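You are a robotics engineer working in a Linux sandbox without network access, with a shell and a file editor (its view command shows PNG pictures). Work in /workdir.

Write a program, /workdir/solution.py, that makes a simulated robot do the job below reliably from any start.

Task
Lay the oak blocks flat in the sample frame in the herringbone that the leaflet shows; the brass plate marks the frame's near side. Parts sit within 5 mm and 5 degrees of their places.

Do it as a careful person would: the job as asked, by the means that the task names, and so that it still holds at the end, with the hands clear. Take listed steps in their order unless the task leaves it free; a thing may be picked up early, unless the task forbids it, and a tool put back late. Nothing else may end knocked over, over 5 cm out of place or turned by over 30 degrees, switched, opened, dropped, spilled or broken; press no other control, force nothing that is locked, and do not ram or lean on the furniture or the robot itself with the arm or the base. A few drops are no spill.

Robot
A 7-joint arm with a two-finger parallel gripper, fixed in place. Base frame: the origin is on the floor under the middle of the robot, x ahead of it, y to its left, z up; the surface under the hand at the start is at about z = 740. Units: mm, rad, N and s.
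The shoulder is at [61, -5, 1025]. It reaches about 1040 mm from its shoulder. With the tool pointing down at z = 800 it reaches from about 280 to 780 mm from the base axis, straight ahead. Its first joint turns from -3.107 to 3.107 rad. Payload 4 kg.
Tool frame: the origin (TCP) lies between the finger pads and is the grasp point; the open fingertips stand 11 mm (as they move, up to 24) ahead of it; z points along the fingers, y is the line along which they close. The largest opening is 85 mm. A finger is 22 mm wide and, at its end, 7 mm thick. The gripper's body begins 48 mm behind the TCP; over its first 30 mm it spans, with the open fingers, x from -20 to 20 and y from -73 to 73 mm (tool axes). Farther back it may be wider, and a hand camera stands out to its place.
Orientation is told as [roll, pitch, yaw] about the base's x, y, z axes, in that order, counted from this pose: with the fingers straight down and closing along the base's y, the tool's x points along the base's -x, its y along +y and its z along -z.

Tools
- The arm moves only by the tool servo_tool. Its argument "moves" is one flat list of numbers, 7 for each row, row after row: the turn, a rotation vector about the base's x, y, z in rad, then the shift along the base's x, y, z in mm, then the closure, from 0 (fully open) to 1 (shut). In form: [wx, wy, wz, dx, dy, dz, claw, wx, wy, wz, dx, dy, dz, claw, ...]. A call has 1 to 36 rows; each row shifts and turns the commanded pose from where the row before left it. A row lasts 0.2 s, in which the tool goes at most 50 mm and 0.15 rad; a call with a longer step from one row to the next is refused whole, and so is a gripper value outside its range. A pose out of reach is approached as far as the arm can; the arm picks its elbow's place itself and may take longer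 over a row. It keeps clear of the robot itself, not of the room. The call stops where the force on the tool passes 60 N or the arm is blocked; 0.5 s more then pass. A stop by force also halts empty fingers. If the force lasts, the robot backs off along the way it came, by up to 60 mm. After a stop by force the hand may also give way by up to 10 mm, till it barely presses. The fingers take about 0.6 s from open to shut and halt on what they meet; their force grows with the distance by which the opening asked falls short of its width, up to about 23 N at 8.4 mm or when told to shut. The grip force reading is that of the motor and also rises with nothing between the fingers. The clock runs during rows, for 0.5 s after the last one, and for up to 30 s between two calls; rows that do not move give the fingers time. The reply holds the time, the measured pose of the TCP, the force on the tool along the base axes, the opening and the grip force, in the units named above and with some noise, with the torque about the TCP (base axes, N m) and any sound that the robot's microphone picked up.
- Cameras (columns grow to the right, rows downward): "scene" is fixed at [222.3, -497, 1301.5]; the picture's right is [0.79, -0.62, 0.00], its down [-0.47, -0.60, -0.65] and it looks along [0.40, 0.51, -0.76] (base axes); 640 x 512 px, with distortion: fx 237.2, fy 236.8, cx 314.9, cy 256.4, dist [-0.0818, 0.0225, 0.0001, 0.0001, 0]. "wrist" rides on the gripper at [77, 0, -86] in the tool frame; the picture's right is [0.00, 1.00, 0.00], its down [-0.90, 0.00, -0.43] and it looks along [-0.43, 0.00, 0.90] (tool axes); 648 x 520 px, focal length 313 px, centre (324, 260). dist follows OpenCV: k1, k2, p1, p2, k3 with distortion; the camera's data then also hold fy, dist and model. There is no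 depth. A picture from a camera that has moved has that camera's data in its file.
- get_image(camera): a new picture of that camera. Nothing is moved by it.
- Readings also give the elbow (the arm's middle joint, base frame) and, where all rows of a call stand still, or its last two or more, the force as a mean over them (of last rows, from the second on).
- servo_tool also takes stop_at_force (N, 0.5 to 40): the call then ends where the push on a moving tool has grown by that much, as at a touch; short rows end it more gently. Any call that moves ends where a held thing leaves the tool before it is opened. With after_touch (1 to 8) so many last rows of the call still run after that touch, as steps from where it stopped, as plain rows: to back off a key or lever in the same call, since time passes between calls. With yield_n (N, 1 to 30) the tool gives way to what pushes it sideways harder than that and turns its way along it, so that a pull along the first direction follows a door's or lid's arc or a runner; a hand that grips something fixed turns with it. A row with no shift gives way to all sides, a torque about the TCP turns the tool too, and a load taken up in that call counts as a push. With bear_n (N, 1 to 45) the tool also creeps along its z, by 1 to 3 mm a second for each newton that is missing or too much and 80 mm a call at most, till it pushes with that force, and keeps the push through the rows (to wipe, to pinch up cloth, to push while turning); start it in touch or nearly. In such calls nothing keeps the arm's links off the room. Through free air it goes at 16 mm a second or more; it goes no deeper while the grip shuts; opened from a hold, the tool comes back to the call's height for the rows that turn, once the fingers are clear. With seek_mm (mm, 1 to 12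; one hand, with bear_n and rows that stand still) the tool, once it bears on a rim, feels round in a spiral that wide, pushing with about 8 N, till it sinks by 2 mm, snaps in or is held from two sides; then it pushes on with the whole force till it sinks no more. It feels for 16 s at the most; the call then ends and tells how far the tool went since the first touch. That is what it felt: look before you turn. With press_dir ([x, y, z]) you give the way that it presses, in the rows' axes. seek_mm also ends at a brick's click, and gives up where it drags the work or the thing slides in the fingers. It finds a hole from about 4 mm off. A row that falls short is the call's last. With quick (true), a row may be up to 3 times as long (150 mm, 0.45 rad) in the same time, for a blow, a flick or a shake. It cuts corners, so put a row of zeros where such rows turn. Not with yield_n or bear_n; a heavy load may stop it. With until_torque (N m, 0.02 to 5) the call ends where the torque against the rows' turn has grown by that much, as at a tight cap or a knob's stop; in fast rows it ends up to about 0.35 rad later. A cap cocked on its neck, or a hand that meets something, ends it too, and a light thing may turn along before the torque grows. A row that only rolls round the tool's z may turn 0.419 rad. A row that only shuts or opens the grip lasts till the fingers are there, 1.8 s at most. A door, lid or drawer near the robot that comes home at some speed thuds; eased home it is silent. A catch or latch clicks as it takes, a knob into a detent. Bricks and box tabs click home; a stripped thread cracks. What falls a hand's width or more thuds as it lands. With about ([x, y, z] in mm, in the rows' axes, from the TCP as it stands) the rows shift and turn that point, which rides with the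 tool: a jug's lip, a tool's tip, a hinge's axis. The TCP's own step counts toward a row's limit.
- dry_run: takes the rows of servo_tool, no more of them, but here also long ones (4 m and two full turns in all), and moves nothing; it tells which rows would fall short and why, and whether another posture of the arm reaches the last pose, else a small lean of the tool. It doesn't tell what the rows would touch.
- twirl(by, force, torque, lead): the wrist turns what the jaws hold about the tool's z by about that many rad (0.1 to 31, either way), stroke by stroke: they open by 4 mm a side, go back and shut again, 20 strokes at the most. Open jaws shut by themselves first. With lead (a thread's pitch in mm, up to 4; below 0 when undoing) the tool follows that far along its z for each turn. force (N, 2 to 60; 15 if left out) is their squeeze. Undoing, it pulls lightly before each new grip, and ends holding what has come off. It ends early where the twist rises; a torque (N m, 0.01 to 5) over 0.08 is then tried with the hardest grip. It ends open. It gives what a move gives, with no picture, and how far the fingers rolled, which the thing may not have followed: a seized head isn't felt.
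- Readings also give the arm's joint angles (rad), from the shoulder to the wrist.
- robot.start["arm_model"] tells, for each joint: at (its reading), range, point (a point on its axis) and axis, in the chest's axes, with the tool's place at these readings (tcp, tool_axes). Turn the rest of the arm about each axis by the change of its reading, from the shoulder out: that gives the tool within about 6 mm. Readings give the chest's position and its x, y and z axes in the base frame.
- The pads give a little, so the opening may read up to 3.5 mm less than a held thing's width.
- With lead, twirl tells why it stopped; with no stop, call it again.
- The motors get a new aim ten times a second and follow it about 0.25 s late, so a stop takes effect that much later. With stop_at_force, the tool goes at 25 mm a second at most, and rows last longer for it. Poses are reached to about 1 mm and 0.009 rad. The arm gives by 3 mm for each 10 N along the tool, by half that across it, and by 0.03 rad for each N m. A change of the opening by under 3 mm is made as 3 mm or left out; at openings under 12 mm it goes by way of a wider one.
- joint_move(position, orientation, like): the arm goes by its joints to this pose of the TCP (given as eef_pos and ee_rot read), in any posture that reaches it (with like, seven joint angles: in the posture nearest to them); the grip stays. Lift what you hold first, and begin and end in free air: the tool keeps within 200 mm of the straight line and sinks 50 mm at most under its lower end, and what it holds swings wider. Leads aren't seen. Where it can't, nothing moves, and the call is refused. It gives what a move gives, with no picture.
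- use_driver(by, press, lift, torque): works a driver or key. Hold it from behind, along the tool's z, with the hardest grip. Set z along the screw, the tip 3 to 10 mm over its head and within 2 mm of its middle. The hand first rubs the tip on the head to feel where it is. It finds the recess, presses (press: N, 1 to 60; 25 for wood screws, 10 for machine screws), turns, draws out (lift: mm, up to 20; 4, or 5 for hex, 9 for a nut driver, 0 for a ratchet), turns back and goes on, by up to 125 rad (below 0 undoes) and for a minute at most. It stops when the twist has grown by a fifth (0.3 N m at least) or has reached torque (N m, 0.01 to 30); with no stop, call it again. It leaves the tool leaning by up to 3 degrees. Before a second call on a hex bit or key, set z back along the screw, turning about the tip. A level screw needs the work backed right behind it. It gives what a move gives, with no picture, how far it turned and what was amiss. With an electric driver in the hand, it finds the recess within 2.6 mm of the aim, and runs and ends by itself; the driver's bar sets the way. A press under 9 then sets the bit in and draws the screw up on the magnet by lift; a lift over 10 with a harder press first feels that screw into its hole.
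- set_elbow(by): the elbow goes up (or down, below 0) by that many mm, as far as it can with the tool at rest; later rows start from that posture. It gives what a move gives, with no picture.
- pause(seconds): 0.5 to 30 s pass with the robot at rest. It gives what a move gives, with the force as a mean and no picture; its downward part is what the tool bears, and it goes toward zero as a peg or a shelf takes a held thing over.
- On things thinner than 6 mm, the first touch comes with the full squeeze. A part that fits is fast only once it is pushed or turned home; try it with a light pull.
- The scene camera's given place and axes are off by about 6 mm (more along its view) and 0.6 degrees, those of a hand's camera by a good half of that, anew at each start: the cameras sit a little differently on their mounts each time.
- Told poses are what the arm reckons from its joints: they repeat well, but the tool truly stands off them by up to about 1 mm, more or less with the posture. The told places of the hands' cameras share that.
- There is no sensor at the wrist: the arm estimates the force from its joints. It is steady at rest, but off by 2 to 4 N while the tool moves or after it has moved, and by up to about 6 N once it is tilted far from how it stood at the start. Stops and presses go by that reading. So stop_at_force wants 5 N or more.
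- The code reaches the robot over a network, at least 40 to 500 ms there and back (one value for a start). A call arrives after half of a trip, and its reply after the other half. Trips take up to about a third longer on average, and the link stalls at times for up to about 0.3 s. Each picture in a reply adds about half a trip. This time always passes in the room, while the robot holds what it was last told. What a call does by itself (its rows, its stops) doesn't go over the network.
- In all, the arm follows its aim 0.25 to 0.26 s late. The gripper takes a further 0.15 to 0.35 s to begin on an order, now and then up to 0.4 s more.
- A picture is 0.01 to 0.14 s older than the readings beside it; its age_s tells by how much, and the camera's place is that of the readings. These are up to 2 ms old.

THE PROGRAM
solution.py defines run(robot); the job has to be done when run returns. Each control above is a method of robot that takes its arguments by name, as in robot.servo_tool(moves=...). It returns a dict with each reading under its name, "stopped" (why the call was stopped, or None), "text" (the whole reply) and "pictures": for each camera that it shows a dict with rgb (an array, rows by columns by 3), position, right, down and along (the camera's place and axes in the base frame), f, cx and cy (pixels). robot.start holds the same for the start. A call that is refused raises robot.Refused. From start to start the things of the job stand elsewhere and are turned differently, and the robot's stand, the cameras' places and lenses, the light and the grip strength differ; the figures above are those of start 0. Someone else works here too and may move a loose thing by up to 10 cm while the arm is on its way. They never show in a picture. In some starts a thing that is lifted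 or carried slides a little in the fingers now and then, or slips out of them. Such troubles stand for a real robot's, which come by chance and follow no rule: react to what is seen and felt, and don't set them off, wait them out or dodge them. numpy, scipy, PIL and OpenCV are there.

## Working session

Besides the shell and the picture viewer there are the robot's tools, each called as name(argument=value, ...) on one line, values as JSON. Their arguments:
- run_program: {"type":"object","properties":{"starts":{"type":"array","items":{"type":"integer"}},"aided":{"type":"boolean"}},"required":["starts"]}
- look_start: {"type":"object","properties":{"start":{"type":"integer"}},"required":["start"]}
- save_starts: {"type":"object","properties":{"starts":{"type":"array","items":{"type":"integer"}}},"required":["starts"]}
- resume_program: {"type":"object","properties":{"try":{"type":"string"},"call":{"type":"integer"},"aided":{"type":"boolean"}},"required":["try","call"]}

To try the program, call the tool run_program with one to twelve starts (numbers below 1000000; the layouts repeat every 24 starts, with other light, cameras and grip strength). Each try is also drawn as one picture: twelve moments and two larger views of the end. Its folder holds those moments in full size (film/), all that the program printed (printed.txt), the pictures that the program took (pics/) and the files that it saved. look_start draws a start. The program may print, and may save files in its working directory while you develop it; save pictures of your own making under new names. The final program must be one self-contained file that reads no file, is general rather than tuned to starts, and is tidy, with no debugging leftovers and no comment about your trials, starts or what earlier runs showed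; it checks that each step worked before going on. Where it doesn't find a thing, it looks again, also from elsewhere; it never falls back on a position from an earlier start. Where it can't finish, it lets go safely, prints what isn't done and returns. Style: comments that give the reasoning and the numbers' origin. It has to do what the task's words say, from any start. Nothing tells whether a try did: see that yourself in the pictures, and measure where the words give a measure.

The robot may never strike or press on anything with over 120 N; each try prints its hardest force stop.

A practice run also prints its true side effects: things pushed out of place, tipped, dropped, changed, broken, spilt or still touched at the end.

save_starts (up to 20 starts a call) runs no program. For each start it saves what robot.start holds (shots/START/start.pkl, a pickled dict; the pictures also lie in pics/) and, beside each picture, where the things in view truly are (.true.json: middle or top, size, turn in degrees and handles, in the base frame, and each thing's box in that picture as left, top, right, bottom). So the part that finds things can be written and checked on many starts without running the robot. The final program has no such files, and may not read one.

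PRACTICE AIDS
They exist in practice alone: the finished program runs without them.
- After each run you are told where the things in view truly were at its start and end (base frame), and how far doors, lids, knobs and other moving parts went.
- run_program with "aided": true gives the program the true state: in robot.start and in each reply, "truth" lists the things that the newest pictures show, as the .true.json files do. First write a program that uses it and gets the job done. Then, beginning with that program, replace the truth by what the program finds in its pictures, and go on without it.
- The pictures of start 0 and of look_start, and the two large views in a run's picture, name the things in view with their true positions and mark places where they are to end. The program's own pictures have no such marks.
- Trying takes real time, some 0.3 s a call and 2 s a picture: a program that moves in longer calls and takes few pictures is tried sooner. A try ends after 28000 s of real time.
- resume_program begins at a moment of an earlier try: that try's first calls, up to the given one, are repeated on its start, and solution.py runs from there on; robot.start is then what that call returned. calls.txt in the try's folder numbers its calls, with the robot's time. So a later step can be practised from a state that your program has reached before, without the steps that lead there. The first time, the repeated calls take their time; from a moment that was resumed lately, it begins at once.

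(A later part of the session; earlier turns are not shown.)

View /workdir/pics/all_scene0.png

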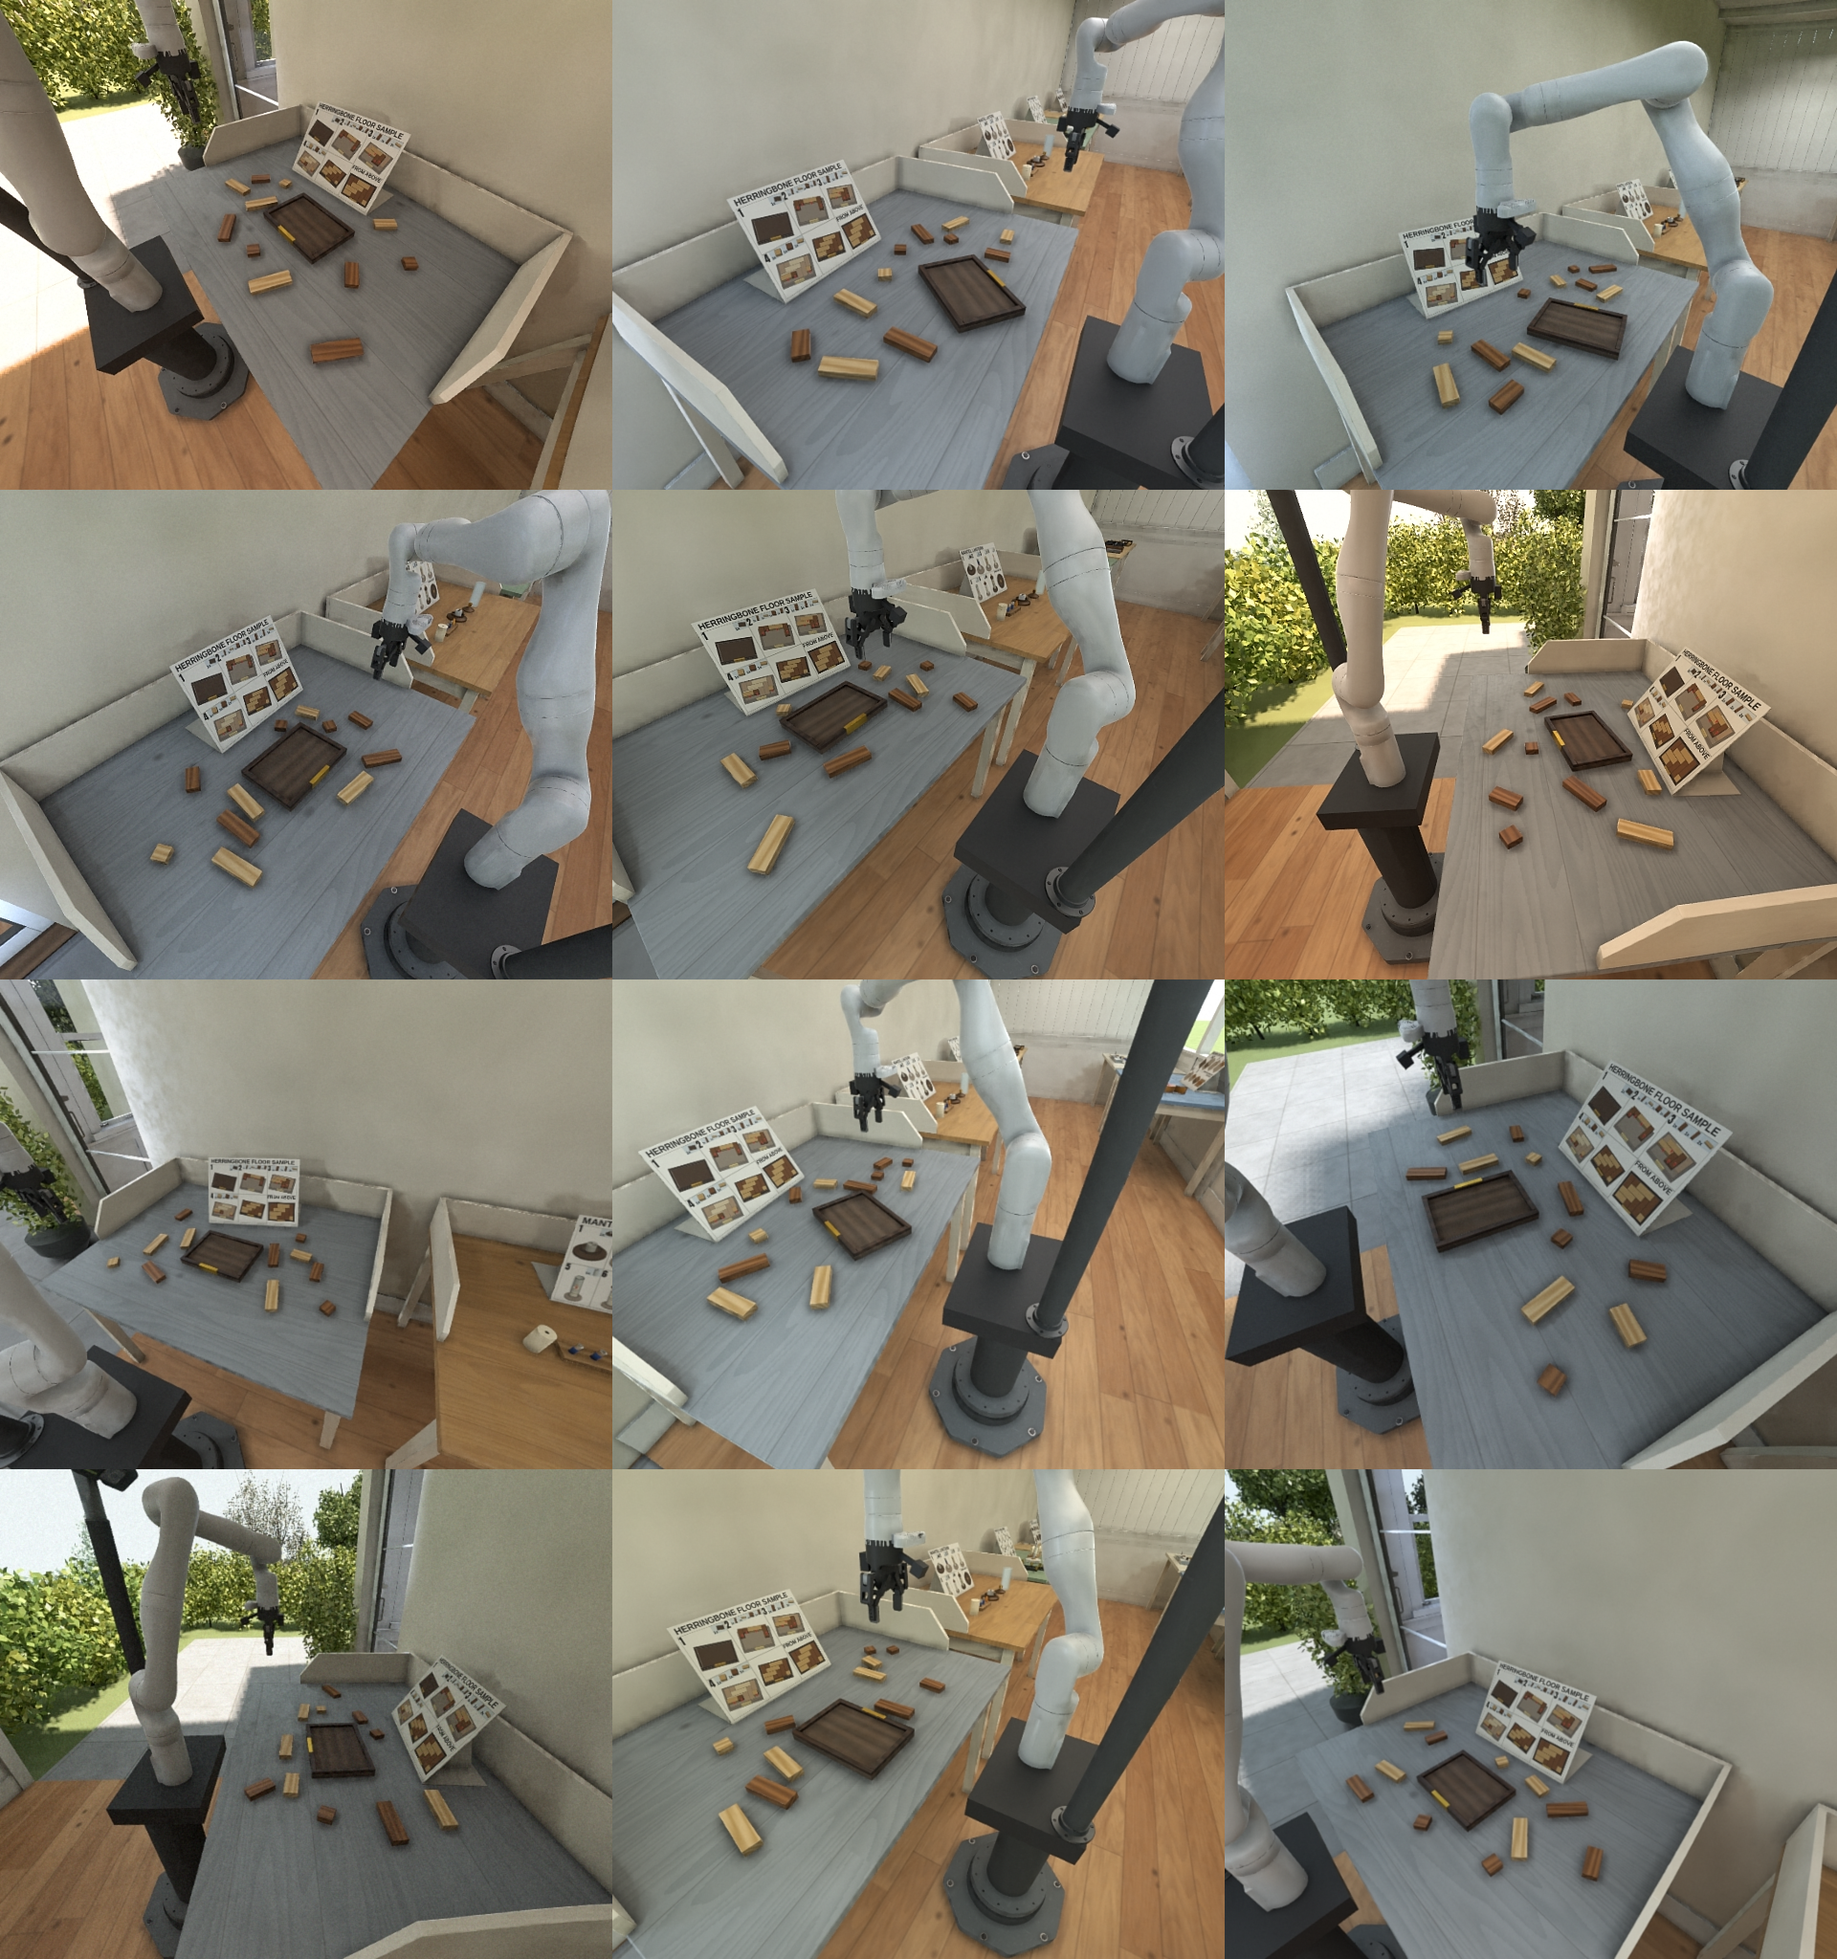

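View /workdir/pics/all_scene1.png

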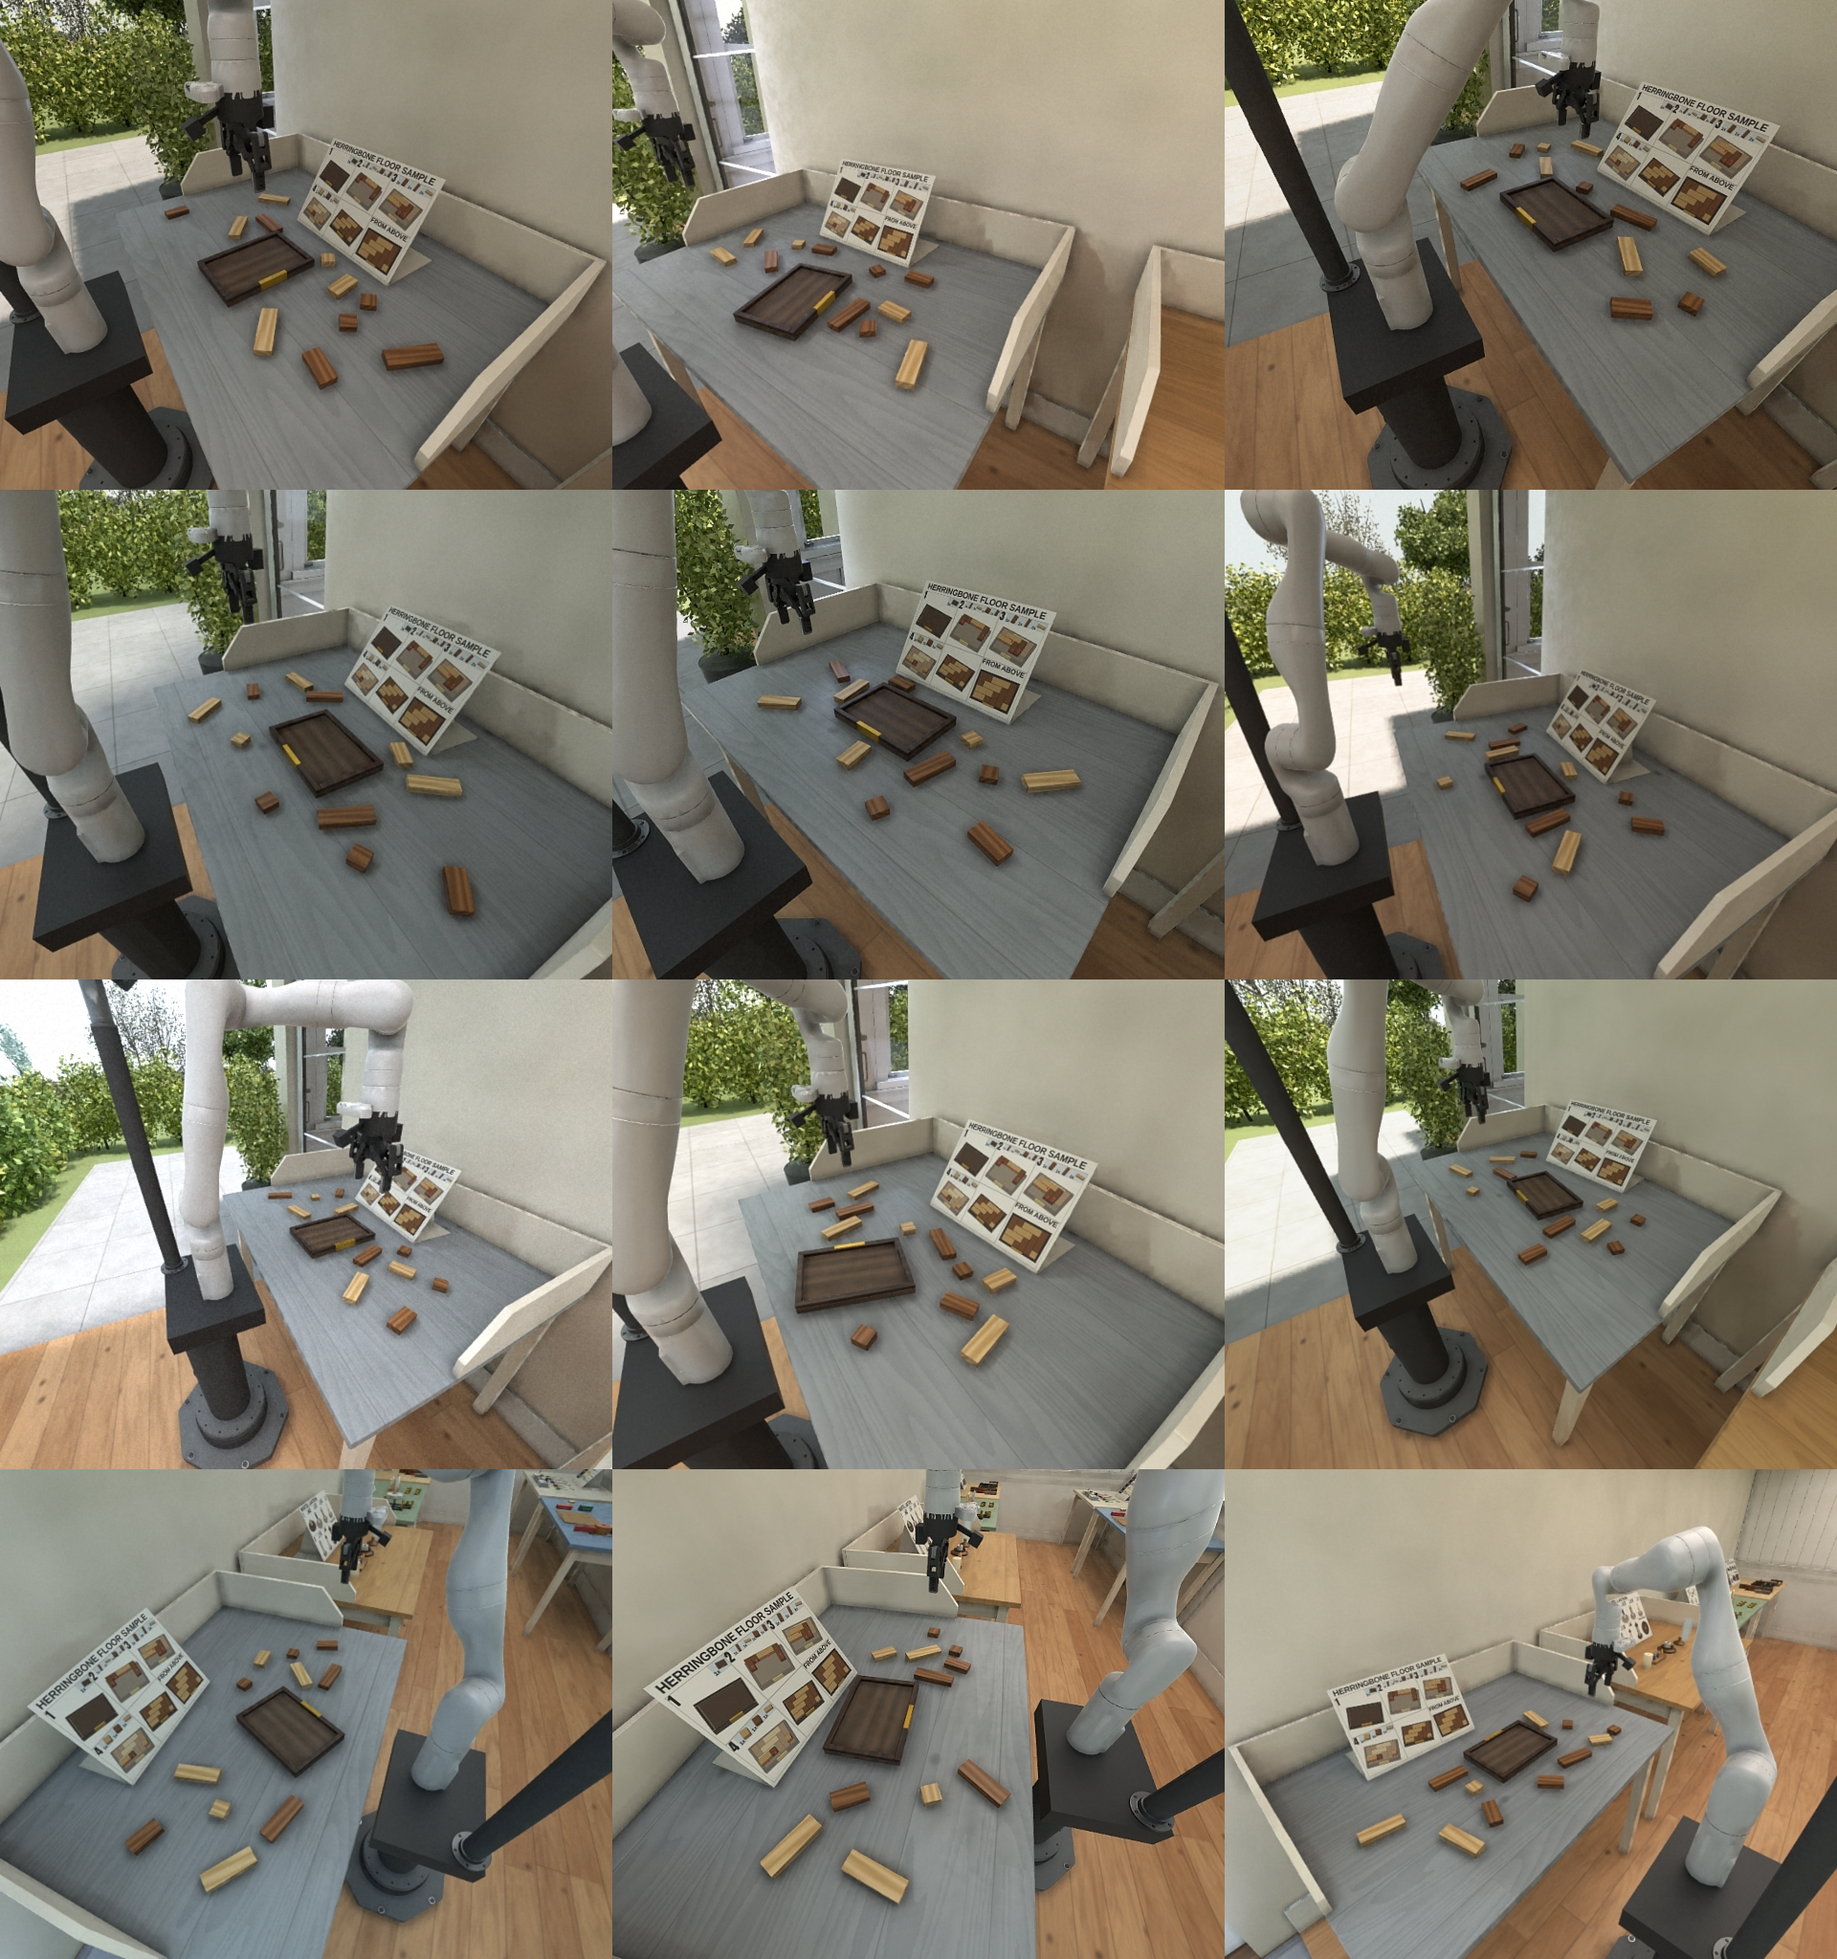

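View /workdir/pics/all_wrist0.png

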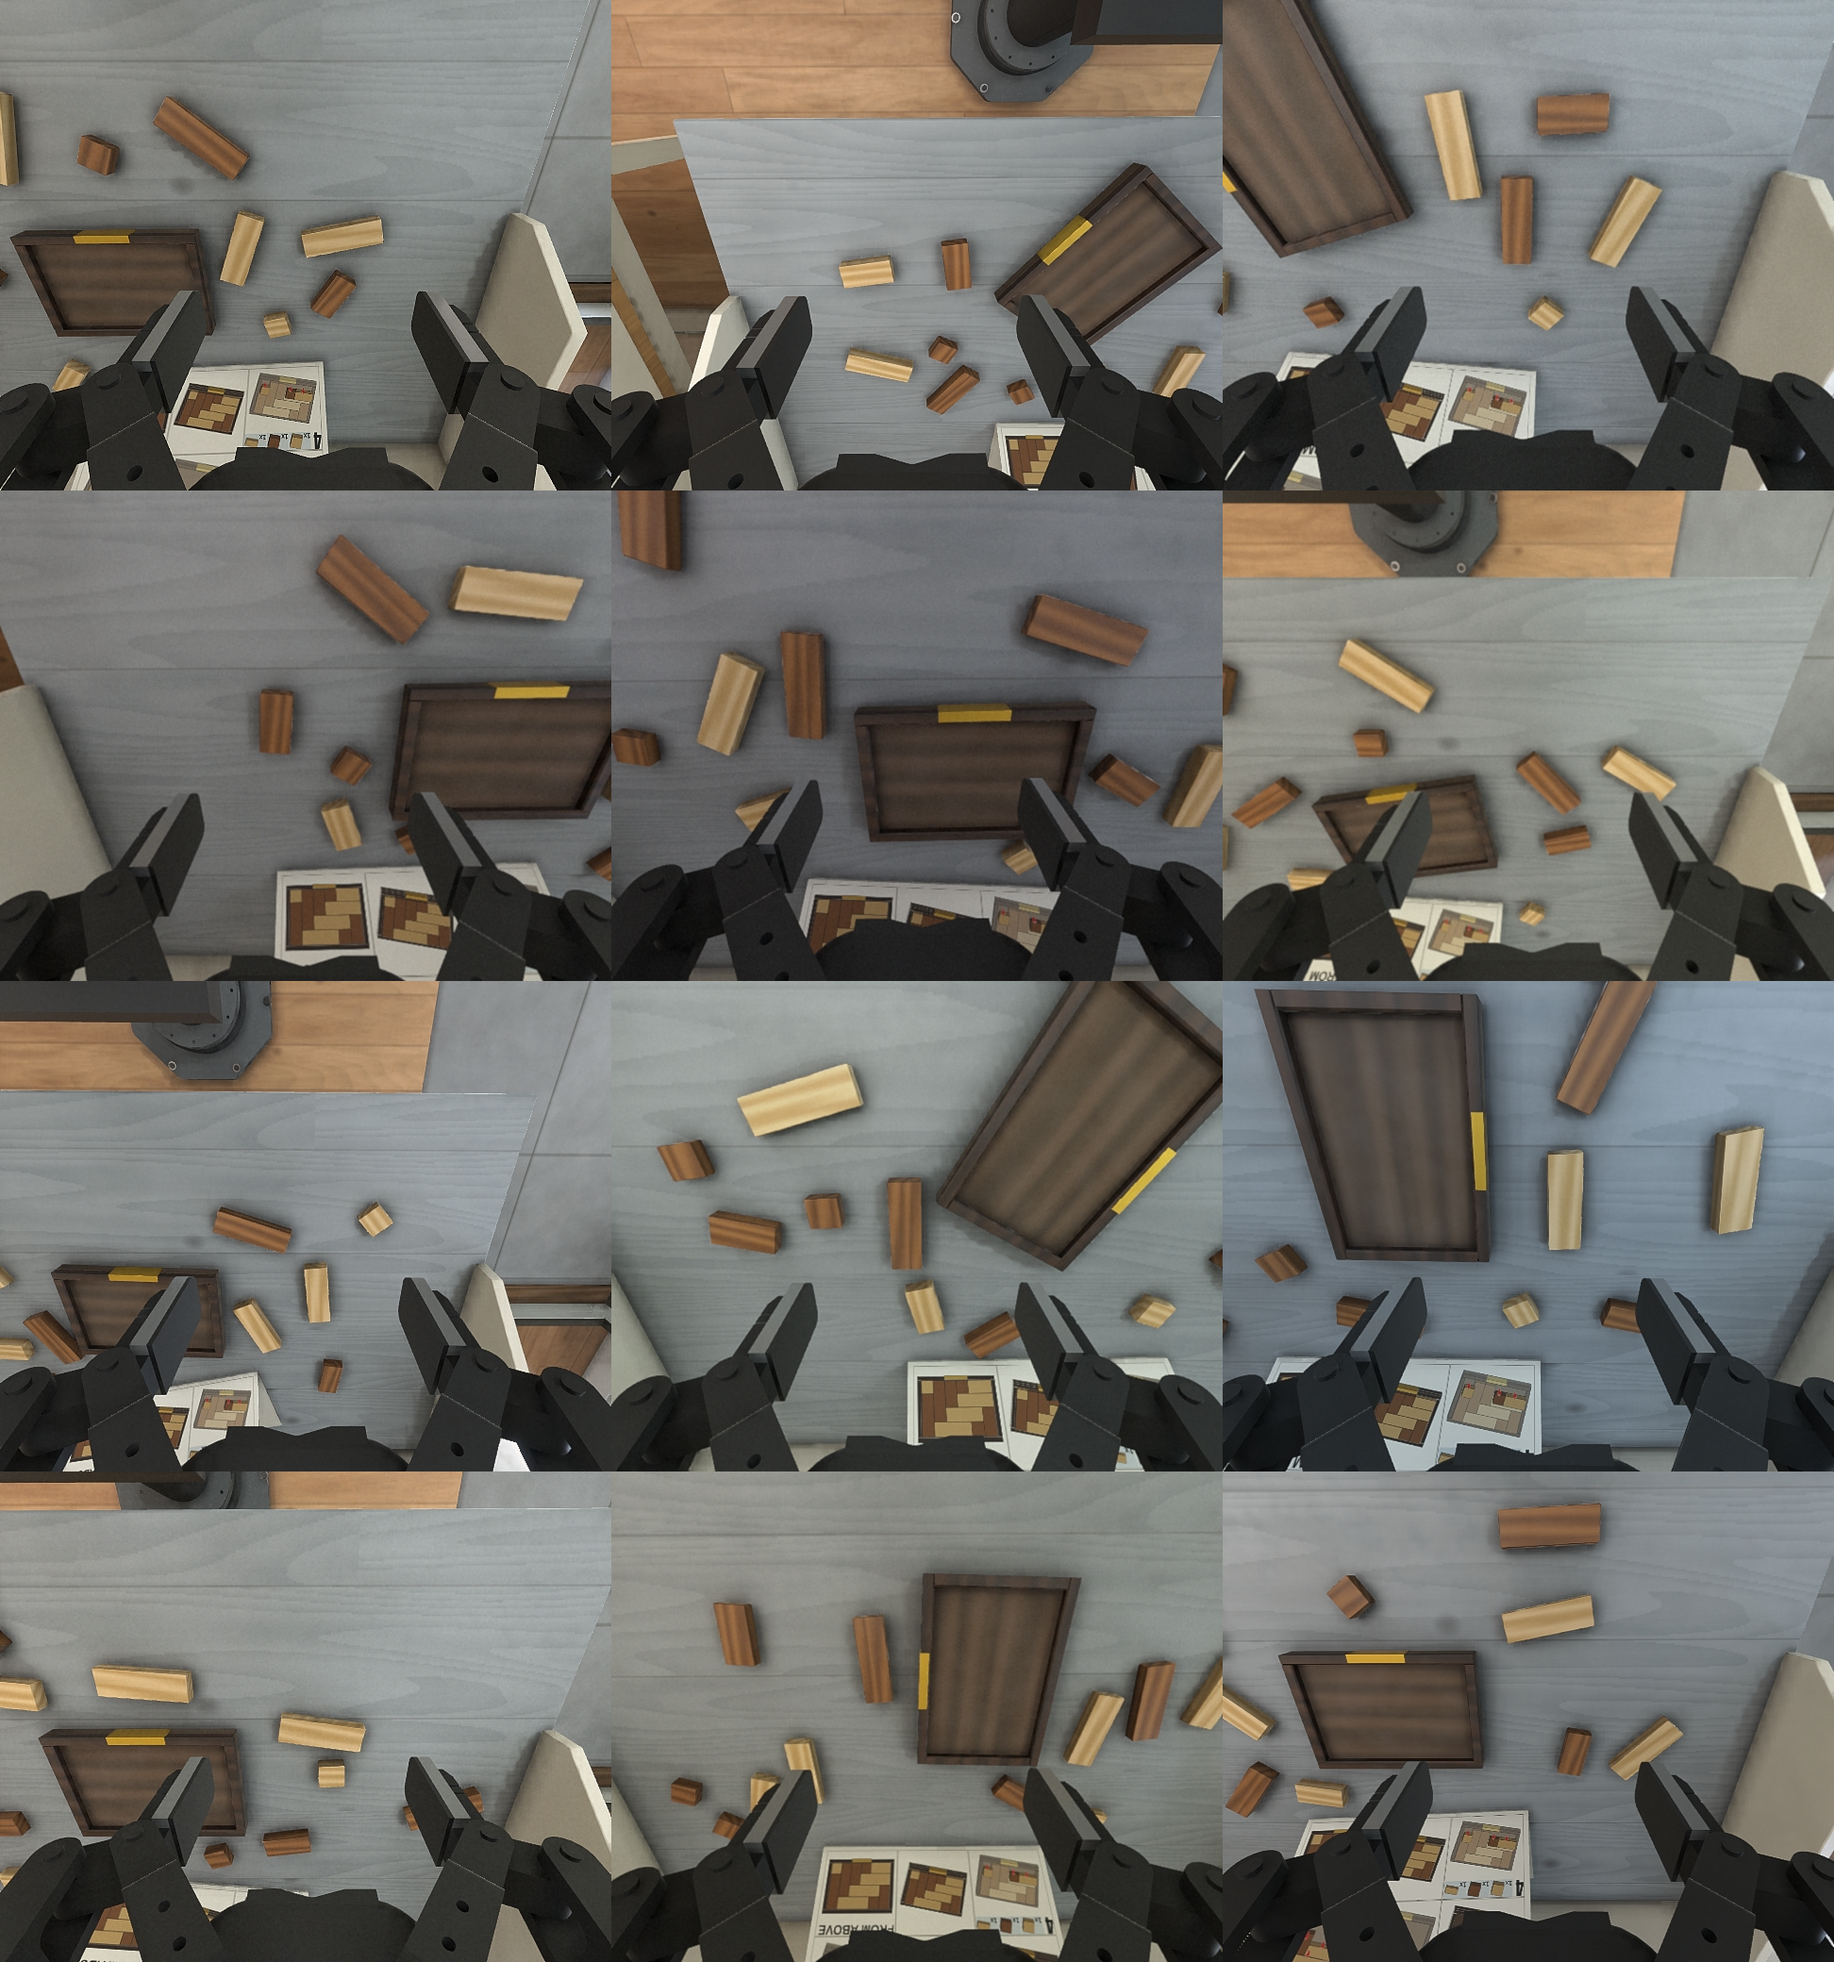

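```bash
cd /workdir; cat > solution.py <<'E'
import numpy as np, pickle
from scipy.spatial.transform import Rotation as Rot
def run(robot):
    st={'p':np.array(robot.start['eef_pos']),'R':Rot.from_euler('xyz',robot.start['ee_rot'])}
    def go(p,e,c=0):
        R=Rot.from_euler('xyz',e); d=np.array(p)-st['p']; w=(R*st['R'].inv()).as_rotvec()
        n=int(max(np.linalg.norm(d)/45,np.linalg.norm(w)/.14))+1
        r=robot.servo_tool(moves=[float(x) for x in (list(w/n)+list(d/n)+[c])*n+[0,0,0,0,0,0,c]*2])
        st['p']=np.array(p,float);st['R']=R
        print(r['text']); print(list(r.keys()), list(r['pictures']))
        return r
    go([560,100,1050],[0,-0.5,0.1])
    go([700,100,980],[0,-0.6,0.1])
    go([740,210,900],[0,-0.6,0.1])
    go([750,80,900],[0,-0.6,0.1])
    go([760,-50,900],[0,-0.6,0.1])
    go([720,-50,820],[0,-0.3,0.1])
    go([710,80,820],[0,-0.3,0.1])
    go([700,210,820],[0,-0.3,0.1])
    go([500,0,900],[0,0,0])
    for p,e in [([850,0,765],[0,0,0]),([800,0,765],[0,0,0]),([920,0,765],[0,-.4,0]),([500,0,765],[0,0,3.1]),([500,0,765],[0,0,-3.1])]:
        r=robot.dry_run(moves=[float(x) for x in list(Rot.from_euler('xyz',e).as_rotvec())+list(np.array(p)-st['p'])+[0]])
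        print(p,e,r)
    r=robot.get_image(camera='wrist');print(r['text'],list(r))
E
```

```text
(no output)
```

run_program(starts=[14], aided=true)

```text
start 14: the program ran to its end; ended at 16 s after 15 calls; force stops 0; side effects: none; picture: runs/004_start14/film.png
truly, at the start (base frame, mm): sample frame middle [496.0, 150.0, 755.0], turned -87.0 degrees; short smoked oak block middle [449.0, -215.0, 750.0], turned -35.0 degrees; square smoked oak block middle [566.0, -266.0, 750.0], turned 19.0 degrees; long pale oak block middle [608.0, 373.0, 750.0], turned -119.0 degrees; long smoked oak block middle [385.0, 407.0, 750.0], turned 17.0 degrees; long pale oak block middle [553.0, -91.0, 750.0], turned 58.0 degrees; long smoked oak block middle [668.0, 22.0, 750.0], turned 112.0 degrees; long pale oak block middle [814.0, 428.0, 750.0], turned 108.0 degrees; short smoked oak block middle [585.0, 532.0, 750.0], turned 49.0 degrees; short pale oak block middle [698.0, -199.0, 750.0], turned -92.0 degrees; square smoked oak block middle [643.0, 208.0, 750.0], turned -153.0 degrees; square pale oak block middle [682.0, 507.0, 750.0], turned -53.0 degrees; leaflet middle [868.0, 89.0, 873.0], turned -84.0 degrees
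truly, at the end (base frame, mm): sample frame middle [496.0, 150.0, 755.0], turned -87.0 degrees; short smoked oak block middle [449.0, -215.0, 750.0], turned -35.0 degrees; square smoked oak block middle [566.0, -266.0, 750.0], turned 19.0 degrees; long pale oak block middle [608.0, 373.0, 750.0], turned -119.0 degrees; long smoked oak block middle [385.0, 407.0, 750.0], turned 17.0 degrees; long pale oak block middle [553.0, -91.0, 750.0], turned 58.0 degrees; long smoked oak block middle [668.0, 22.0, 750.0], turned 112.0 degrees; short smoked oak block middle [585.0, 532.0, 750.0], turned 49.0 degrees; short pale oak block middle [698.0, -199.0, 750.0], turned -92.0 degrees; square smoked oak block middle [643.0, 208.0, 750.0], turned -153.0 degrees; square pale oak block middle [682.0, 507.0, 750.0], turned -53.0 degrees; leaflet middle [868.0, 89.0, 873.0], turned -84.0 degrees
': -153.0, 'tilt': 0, 'foot_top_z': [740.0, 760.0]}, {'name': 'square pale oak block', 'centre': [682.0, 507.0, 750.0], 'size': [39.0, 39.0, 20.0], 'yaw': -53.0, 'tilt': 0, 'foot_top_z': [740.0, 760.0]}, {'name': 'leaflet', 'centre': [868.0, 89.0, 873.0], 'size': [420.0, 193.0, 265.0], 'yaw': -84.0, 'tilt': 0, 'foot_top_z': [740.0, 1005.0]}], 'pictures': {}}
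[500, 0, 765] [0, 0, -3.1] {'stopped': None, 'text': 'every row is in reach', 'every row is in reach': '', 'truth': [{'name': 'sample frame', 'centre': [496.0, 150.0, 755.0], 'size': [269.0, 190.0, 30.0], 'yaw': -87.0, 'tilt': 0, 'foot_top_z': [740.0, 770.0]}, {'name': 'short smoked oak block', 'centre': [449.0, -215.0, 750.0], 'size': [79.0, 39.0, 20.0], 'yaw': -35.0, 'tilt': 0, 'foot_top_z': [740.0, 760.0]}, {'name': 'square smoked oak block', 'centre': [566.0, -266.0, 750.0], 'size': [39.0, 39.0, 20.0], 'yaw': 19.0, 'tilt': 0, 'foot_top_z': [740.0, 760.0]}, {'name': 'long pale oak block', 'centre': [608.0, 373.0, 750.0], 'size': [119.0, 39.0, 20.0], 'yaw': -119.0, 'tilt': 0, 'foot_top_z': [740.0, 760.0]}, {'name': 'long smoked oak block', 'centre': [385.0, 407.0, 750.0], 'size': [119.0, 39.0, 20.0], 'yaw': 17.0, 'tilt': 0, 'foot_top_z': [740.0, 760.0]}, {'name': 'long pale oak block', 'centre': [553.0, -91.0, 750.0], 'size': [119.0, 39.0, 20.0], 'yaw': 58.0, 'tilt': 0, 'foot_top_z': [740.0, 760.0]}, {'name': 'long smoked oak block', 'centre': [668.0, 22.0, 750.0], 'size': [119.0, 39.0, 20.0], 'yaw': 112.0, 'tilt': 0, 'foot_top_z': [740.0, 760.0]}, {'name': 'long pale oak block', 'centre': [814.0, 428.0, 750.0], 'size': [119.0, 39.0, 20.0], 'yaw': 108.0, 'tilt': 0, 'foot_top_z': [740.0, 760.0]}, {'name': 'short smoked oak block', 'centre': [585.0, 532.0, 750.0], 'size': [79.0, 39.0, 20.0], 'yaw': 49.0, 'tilt': 0, 'foot_top_z': [740.0, 760.0]}, {'name': 'short pale oak block', 'centre': [698.0, -199.0, 750.0], 'size': [79.0, 39.0, 20.0], 'yaw': -92.0, 'tilt': 0, 'foot_top_z': [740.0, 760.0]}, {'name': 'square smoked oak block', 'centre': [643.0, 208.0, 750.0], 'size': [39.0, 39.0, 20.0], 'yaw': -153.0, 'tilt': 0, 'foot_top_z': [740.0, 760.0]}, {'name': 'square pale oak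 block', 'centre': [682.0, 507.0, 750.0], 'size': [39.0, 39.0, 20.0], 'yaw': -53.0, 'tilt': 0, 'foot_top_z': [740.0, 760.0]}, {'name': 'leaflet', 'centre': [868.0, 89.0, 873.0], 'size': [420.0, 193.0, 265.0], 'yaw': -84.0, 'tilt': 0, 'foot_top_z': [740.0, 1005.0]}], 'pictures': {}}
taken ['stopped', 'text', 'taken', 'truth', 'pictures']
```

```bash
cd /workdir; ls runs/004_start14 runs/004_start14/pics; cut -c1-330 runs/004_start14/printed.txt | head -28;  cut -c1-400 runs/004_start14/printed.txt | tail -7; cat runs/004_start14/calls.txt | cut -c1-200 | head -3
```

```text
runs/004_start14:
calls.txt
film
film.png
pics
printed.txt
solution.py

runs/004_start14/pics:
000_scene.json
000_scene.png
000_wrist.json
000_wrist.png
017_wrist.json
017_wrist.png
time: 1.8
eef_pos: [558.8, 100.2, 1050.0]
ee_rot: [0.002, -0.497, 0.099]
contact_force: [-0.2, -0.5, 0.3]
mean force: [-0.06, -0.23, -0.16]
torque: [0.08, 0.0, -0.04]
width: 85.2
grasp_force: 0.0
joint angles: [-0.531, 0.3, -0.979, 1.763, 0.541, 0.78, 2.567]
elbow: [158.1, -66.9, 1428.0]
joints allow a turn about the tool's z of: [6.109, -1.047]
chest position: [0.0, 0.0, 1024.9]
chest axes: [[1.0, 0.0, 0.0], [0.0, 1.0, 0.0], [0.0, 0.0, 1.0]]
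['stopped', 'text', 'time', 'eef_pos', 'ee_rot', 'contact_force', 'mean force', 'torque', 'width', 'grasp_force', 'joint angles', 'elbow', "joints allow a turn about the tool's z of", 'chest position', 'chest axes', 'truth', 'pictures'] []
time: 3.6
eef_pos: [699.2, 100.0, 979.6]
ee_rot: [-0.002, -0.602, 0.103]
contact_force: [-0.1, 0.3, -1.2]
mean force: [0.36, 0.8, -1.17]
torque: [-0.01, 0.0, 0.11]
width: 85.2
grasp_force: 0.1
joint angles: [-0.269, 0.609, -0.71, 1.585, 0.878, 0.602, 2.389]
elbow: [287.1, -70.0, 1371.9]
joints allow a turn about the tool's z of: [6.283, -0.873]
chest position: [0.0, 0.0, 1024.9]
chest axes: [[1.0, 0.0, 0.0], [0.0, 1.0, 0.0], [0.0, 0.0, 1.0]]
['stopped', 'text', 'time', 'eef_pos', 'ee_rot', 'contact_force', 'mean force', 'torque', 'width', 'grasp_force', 'joint angles', 'elbow', "joints allow a turn about the tool's z of", 'chest position', 'chest axes', 'truth', 'pictures'] []
['stopped', 'text', 'time', 'eef_pos', 'ee_rot', 'contact_force', 'mean force', 'torque', 'width', 'grasp_force', 'joint angles', 'elbow', "joints allow a turn about the tool's z of", 'chest position', 'chest axes', 'truth', 'pictures'] []
[850, 0, 765] [0, 0, 0] {'stopped': None, 'text': 'would fall short: row 1 (row 1: joint 7 at its end (1 is at the shoulder); short by 65.0 mm and 0.0 rad; no clear posture reaches the last pose from here; it does with the tool turned by [0.0, -0.524, 0.0] rad about the base axes)', 'would fall short': 'row 1 (row 1: joint 7 at its end (1 is at the shoulder); short by 65.0 mm and 0.0 rad; no clear
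[800, 0, 765] [0, 0, 0] {'stopped': None, 'text': 'would fall short: row 1 (row 1: joint 7 at its end (1 is at the shoulder); short by 9.0 mm and 0.0 rad; no clear posture reaches the last pose from here; it does with the tool turned by [0.0, -0.262, 0.0] rad about the base axes)', 'would fall short': 'row 1 (row 1: joint 7 at its end (1 is at the shoulder); short by 9.0 mm and 0.0 rad; no clear p
[920, 0, 765] [0, -0.4, 0] {'stopped': None, 'text': 'would fall short: row 1 (row 1: joint 7 at its end (1 is at the shoulder); short by 9.0 mm and 0.0 rad; no clear posture reaches the last pose from here; it does with the tool turned by [0.0, -0.262, 0.0] rad about the base axes)', 'would fall short': 'row 1 (row 1: joint 7 at its end (1 is at the shoulder); short by 9.0 mm and 0.0 rad; no clea
[500, 0, 765] [0, 0, 3.1] {'stopped': None, 'text': 'would fall short: row 1 (row 1: joint 6, 7 at its end (1 is at the shoulder); short by 87.0 mm and 2.007 rad; another posture of the arm reaches the last pose)', 'would fall short': 'row 1 (row 1: joint 6, 7 at its end (1 is at the shoulder); short by 87.0 mm and 2.007 rad; another posture of the arm reaches the last pose)', 'truth': [{'name': '
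[500, 0, 765] [0, 0, -3.1] {'stopped': None, 'text': 'every row is in reach', 'every row is in reach': '', 'truth': [{'name': 'sample frame', 'centre': [496.0, 150.0, 755.0], 'size': [269.0, 190.0, 30.0], 'yaw': -87.0, 'tilt': 0, 'foot_top_z': [740.0, 770.0]}, {'name': 'short smoked oak block', 'centre': [449.0, -215.0, 750.0], 'size': [79.0, 39.0, 20.0], 'yaw': -35.0, 'tilt': 0, 'foot_top_z': [74
taken ['stopped', 'text', 'taken', 'truth', 'pictures']
1 1.8 s servo_tool
2 3.6 s servo_tool
3 5.4 s servo_tool
```

```bash
cd /workdir; cat > solution.py <<'E'
import numpy as np, pickle
from scipy.spatial.transform import Rotation as Rot
def run(robot):
    st={'p':np.array(robot.start['eef_pos']),'R':Rot.from_euler('xyz',robot.start['ee_rot'])}
    def go(p,e,c=0):
        R=Rot.from_euler('xyz',e); d=np.array(p)-st['p']; w=(R*st['R'].inv()).as_rotvec()
        n=int(max(np.linalg.norm(d)/45,np.linalg.norm(w)/.14))+1
        r=robot.servo_tool(moves=[float(x) for x in (list(w/n)+list(d/n)+[c])*n+[0,0,0,0,0,0,c]*2])
        st['p']=np.array(p,float);st['R']=R
        print(p,e,c,r['eef_pos'],r['ee_rot'],r['joint angles'],r['width'],r['stopped'])
        robot.get_image(camera='wrist')
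        return r
    go([560,100,1050],[0,-0.5,0.1])
    go([700,80,980],[0,-0.9,0.1])
    go([760,210,980],[0,-0.9,0.1])
    go([780,80,980],[0,-0.9,0.1])
    go([790,-50,980],[0,-0.9,0.1])
    go([750,-50,860],[0,-0.7,0.1])
    go([740,80,860],[0,-0.7,0.1])
    go([720,210,860],[0,-0.7,0.1])
    go([500,0,900],[0,0,0])
    for c in (.2,.4,.45,.5,.55,.6,.8,1): go([500,0,900],[0,0,0],c)
    go([300,-300,1050],[0,0,-.9],.54);robot.get_image(camera='scene')
    go([300,-300,1050],[0,0,-2.5],.54);robot.get_image(camera='scene')
E
```

```text
(no output)
```

run_program(starts=[14], aided=true)

```text
start 14: the program ran to its end; ended at 39 s after 40 calls; force stops 0; side effects: none; picture: runs/005_start14/film.png
truly, at the start (base frame, mm): sample frame middle [496.0, 150.0, 755.0], turned -87.0 degrees; short smoked oak block middle [449.0, -215.0, 750.0], turned -35.0 degrees; square smoked oak block middle [566.0, -266.0, 750.0], turned 19.0 degrees; long pale oak block middle [608.0, 373.0, 750.0], turned -119.0 degrees; long smoked oak block middle [385.0, 407.0, 750.0], turned 17.0 degrees; long pale oak block middle [553.0, -91.0, 750.0], turned 58.0 degrees; long smoked oak block middle [668.0, 22.0, 750.0], turned 112.0 degrees; long pale oak block middle [814.0, 428.0, 750.0], turned 108.0 degrees; short smoked oak block middle [585.0, 532.0, 750.0], turned 49.0 degrees; short pale oak block middle [698.0, -199.0, 750.0], turned -92.0 degrees; square smoked oak block middle [643.0, 208.0, 750.0], turned -153.0 degrees; square pale oak block middle [682.0, 507.0, 750.0], turned -53.0 degrees; leaflet middle [868.0, 89.0, 873.0], turned -84.0 degrees
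truly, at the end (base frame, mm): sample frame middle [496.0, 150.0, 755.0], turned -87.0 degrees; short smoked oak block middle [449.0, -215.0, 750.0], turned -35.0 degrees; square smoked oak block middle [566.0, -266.0, 750.0], turned 19.0 degrees; long pale oak block middle [608.0, 373.0, 750.0], turned -119.0 degrees; long smoked oak block middle [385.0, 407.0, 750.0], turned 17.0 degrees; long pale oak block middle [553.0, -91.0, 750.0], turned 58.0 degrees; long smoked oak block middle [668.0, 22.0, 750.0], turned 112.0 degrees; long pale oak block middle [814.0, 428.0, 750.0], turned 108.0 degrees; short smoked oak block middle [585.0, 532.0, 750.0], turned 49.0 degrees; short pale oak block middle [698.0, -199.0, 750.0], turned -92.0 degrees; square smoked oak block middle [643.0, 208.0, 750.0], turned -153.0 degrees; square pale oak block middle [682.0, 507.0, 750.0], turned -53.0 degrees
50.0] [0.002, -0.497, 0.099] [-0.531, 0.3, -0.979, 1.763, 0.541, 0.78, 2.567] 85.2 None
[700, 80, 980] [0, -0.9, 0.1] 0 [699.5, 79.6, 980.2] [-0.005, -0.899, 0.104] [-0.278, 0.539, -0.588, 1.909, 2.086, 0.333, 1.178] 85.2 None
[760, 210, 980] [0, -0.9, 0.1] 0 [759.5, 210.2, 978.9] [0.007, -0.899, 0.094] [0.061, 0.696, -0.525, 1.593, 1.663, 0.496, 1.501] 85.2 None
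[780, 80, 980] [0, -0.9, 0.1] 0 [779.5, 79.8, 979.9] [0.007, -0.899, 0.094] [-0.195, 0.663, -0.489, 1.641, 1.717, 0.258, 1.588] 85.2 None
[790, -50, 980] [0, -0.9, 0.1] 0 [789.4, -50.0, 979.8] [0.007, -0.901, 0.094] [-0.555, 0.735, -0.67, 1.592, 1.421, 0.171, 2.133] 85.2 None
[750, -50, 860] [0, -0.7, 0.1] 0 [749.2, -49.7, 859.8] [0.002, -0.7, 0.099] [-0.499, 0.848, -0.592, 1.649, 1.431, 0.216, 2.131] 85.2 None
[740, 80, 860] [0, -0.7, 0.1] 0 [739.6, 80.2, 859.0] [0.002, -0.7, 0.099] [-0.183, 0.805, -0.49, 1.691, 1.67, 0.309, 1.642] 85.2 None
[720, 210, 860] [0, -0.7, 0.1] 0 [719.2, 210.1, 859.7] [0.002, -0.7, 0.099] [0.079, 0.831, -0.513, 1.641, 1.614, 0.497, 1.515] 85.2 None
[500, 0, 900] [0, 0, 0] 0 [499.9, 0.6, 900.3] [0.0, -0.004, 0.004] [-0.66, 0.738, -1.089, 1.733, 0.721, 1.127, 2.491] 85.2 None
[500, 0, 900] [0, 0, 0] 0.2 [500.0, 0.6, 900.3] [0.0, -0.004, 0.004] [-0.66, 0.738, -1.089, 1.731, 0.723, 1.127, 2.491] 68.0 None
[500, 0, 900] [0, 0, 0] 0.4 [500.0, 0.6, 900.3] [0.0, -0.004, 0.004] [-0.66, 0.738, -1.089, 1.731, 0.723, 1.127, 2.491] 51.2 None
[500, 0, 900] [0, 0, 0] 0.45 [500.0, 0.6, 900.3] [0.0, -0.004, 0.004] [-0.66, 0.738, -1.089, 1.731, 0.723, 1.127, 2.491] 47.3 None
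[500, 0, 900] [0, 0, 0] 0.5 [500.0, 0.6, 900.3] [0.0, -0.004, 0.004] [-0.66, 0.738, -1.089, 1.731, 0.723, 1.127, 2.491] 42.0 None
[500, 0, 900] [0, 0, 0] 0.55 [500.0, 0.6, 900.3] [0.0, -0.004, 0.004] [-0.66, 0.738, -1.089, 1.731, 0.723, 1.127, 2.491] 38.1 None
[500, 0, 900] [0, 0, 0] 0.6 [500.0, 0.6, 900.3] [0.0, -0.004, 0.004] [-0.66, 0.738, -1.089, 1.731, 0.723, 1.127, 2.491] 34.0 None
[500, 0, 900] [0, 0, 0] 0.8 [500.0, 0.6, 900.3] [0.0, -0.004, 0.004] [-0.66, 0.738, -1.089, 1.731, 0.723, 1.127, 2.491] 17.2 None
[500, 0, 900] [0, 0, 0] 1 [500.0, 0.6, 900.3] [0.0, -0.004, 0.004] [-0.66, 0.738, -1.089, 1.731, 0.723, 1.127, 2.491] 0.0 None
[300, -300, 1050] [0, 0, -0.9] 0.54 [299.9, -299.8, 1050.0] [0.0, 0.0, -0.9] [-1.74, 0.417, -1.213, 1.607, 0.394, 1.395, 2.726] 38.8 None
[300, -300, 1050] [0, 0, -2.5] 0.54 [300.3, -299.8, 1050.4] [0.002, 0.0, -2.503] [-1.515, 0.278, -0.803, 1.611, 0.204, 1.339, 1.323] 38.8 None
```

```bash
cd /workdir; ls runs/005_start14/pics | grep png | tr '\n' ' '; cat > mont.py <<'E'
import sys,numpy as np
from PIL import Image
def mont(files,out,cols=2,rot=False,scale=1):
    ims=[Image.open(f).convert('RGB') if isinstance(f,str) else Image.fromarray(f) for f in files]
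    if rot: ims=[i.rotate(180) for i in ims]
    w=max(i.width for i in ims);h=max(i.height for i in ims)
    rows=-(-len(ims)//cols);M=Image.new('RGB',(w*cols,h*rows))
    for k,i in enumerate(ims): M.paste(i,(k%cols*w,k//cols*h))
    if scale!=1: M=M.resize((int(M.width*scale),int(M.height*scale)),Image.LANCZOS)
    M.save(out)
E
python -c "
from mont import *;import glob
f=sorted(glob.glob('runs/005_start14/pics/*wrist.png'))
mont(f[2:8],'pics/a.png',3,True)"
```

```text
000_scene.png 000_wrist.png 002_wrist.png 005_wrist.png 007_wrist.png 009_wrist.png 012_wrist.png 014_wrist.png 016_wrist.png 019_wrist.png 021_wrist.png 023_wrist.png 026_wrist.png 028_wrist.png 030_wrist.png 032_wrist.png 035_wrist.png 037_wrist.png 039_wrist.png 042_wrist.png 043_scene.png 045_wrist.png 046_scene.png 
```

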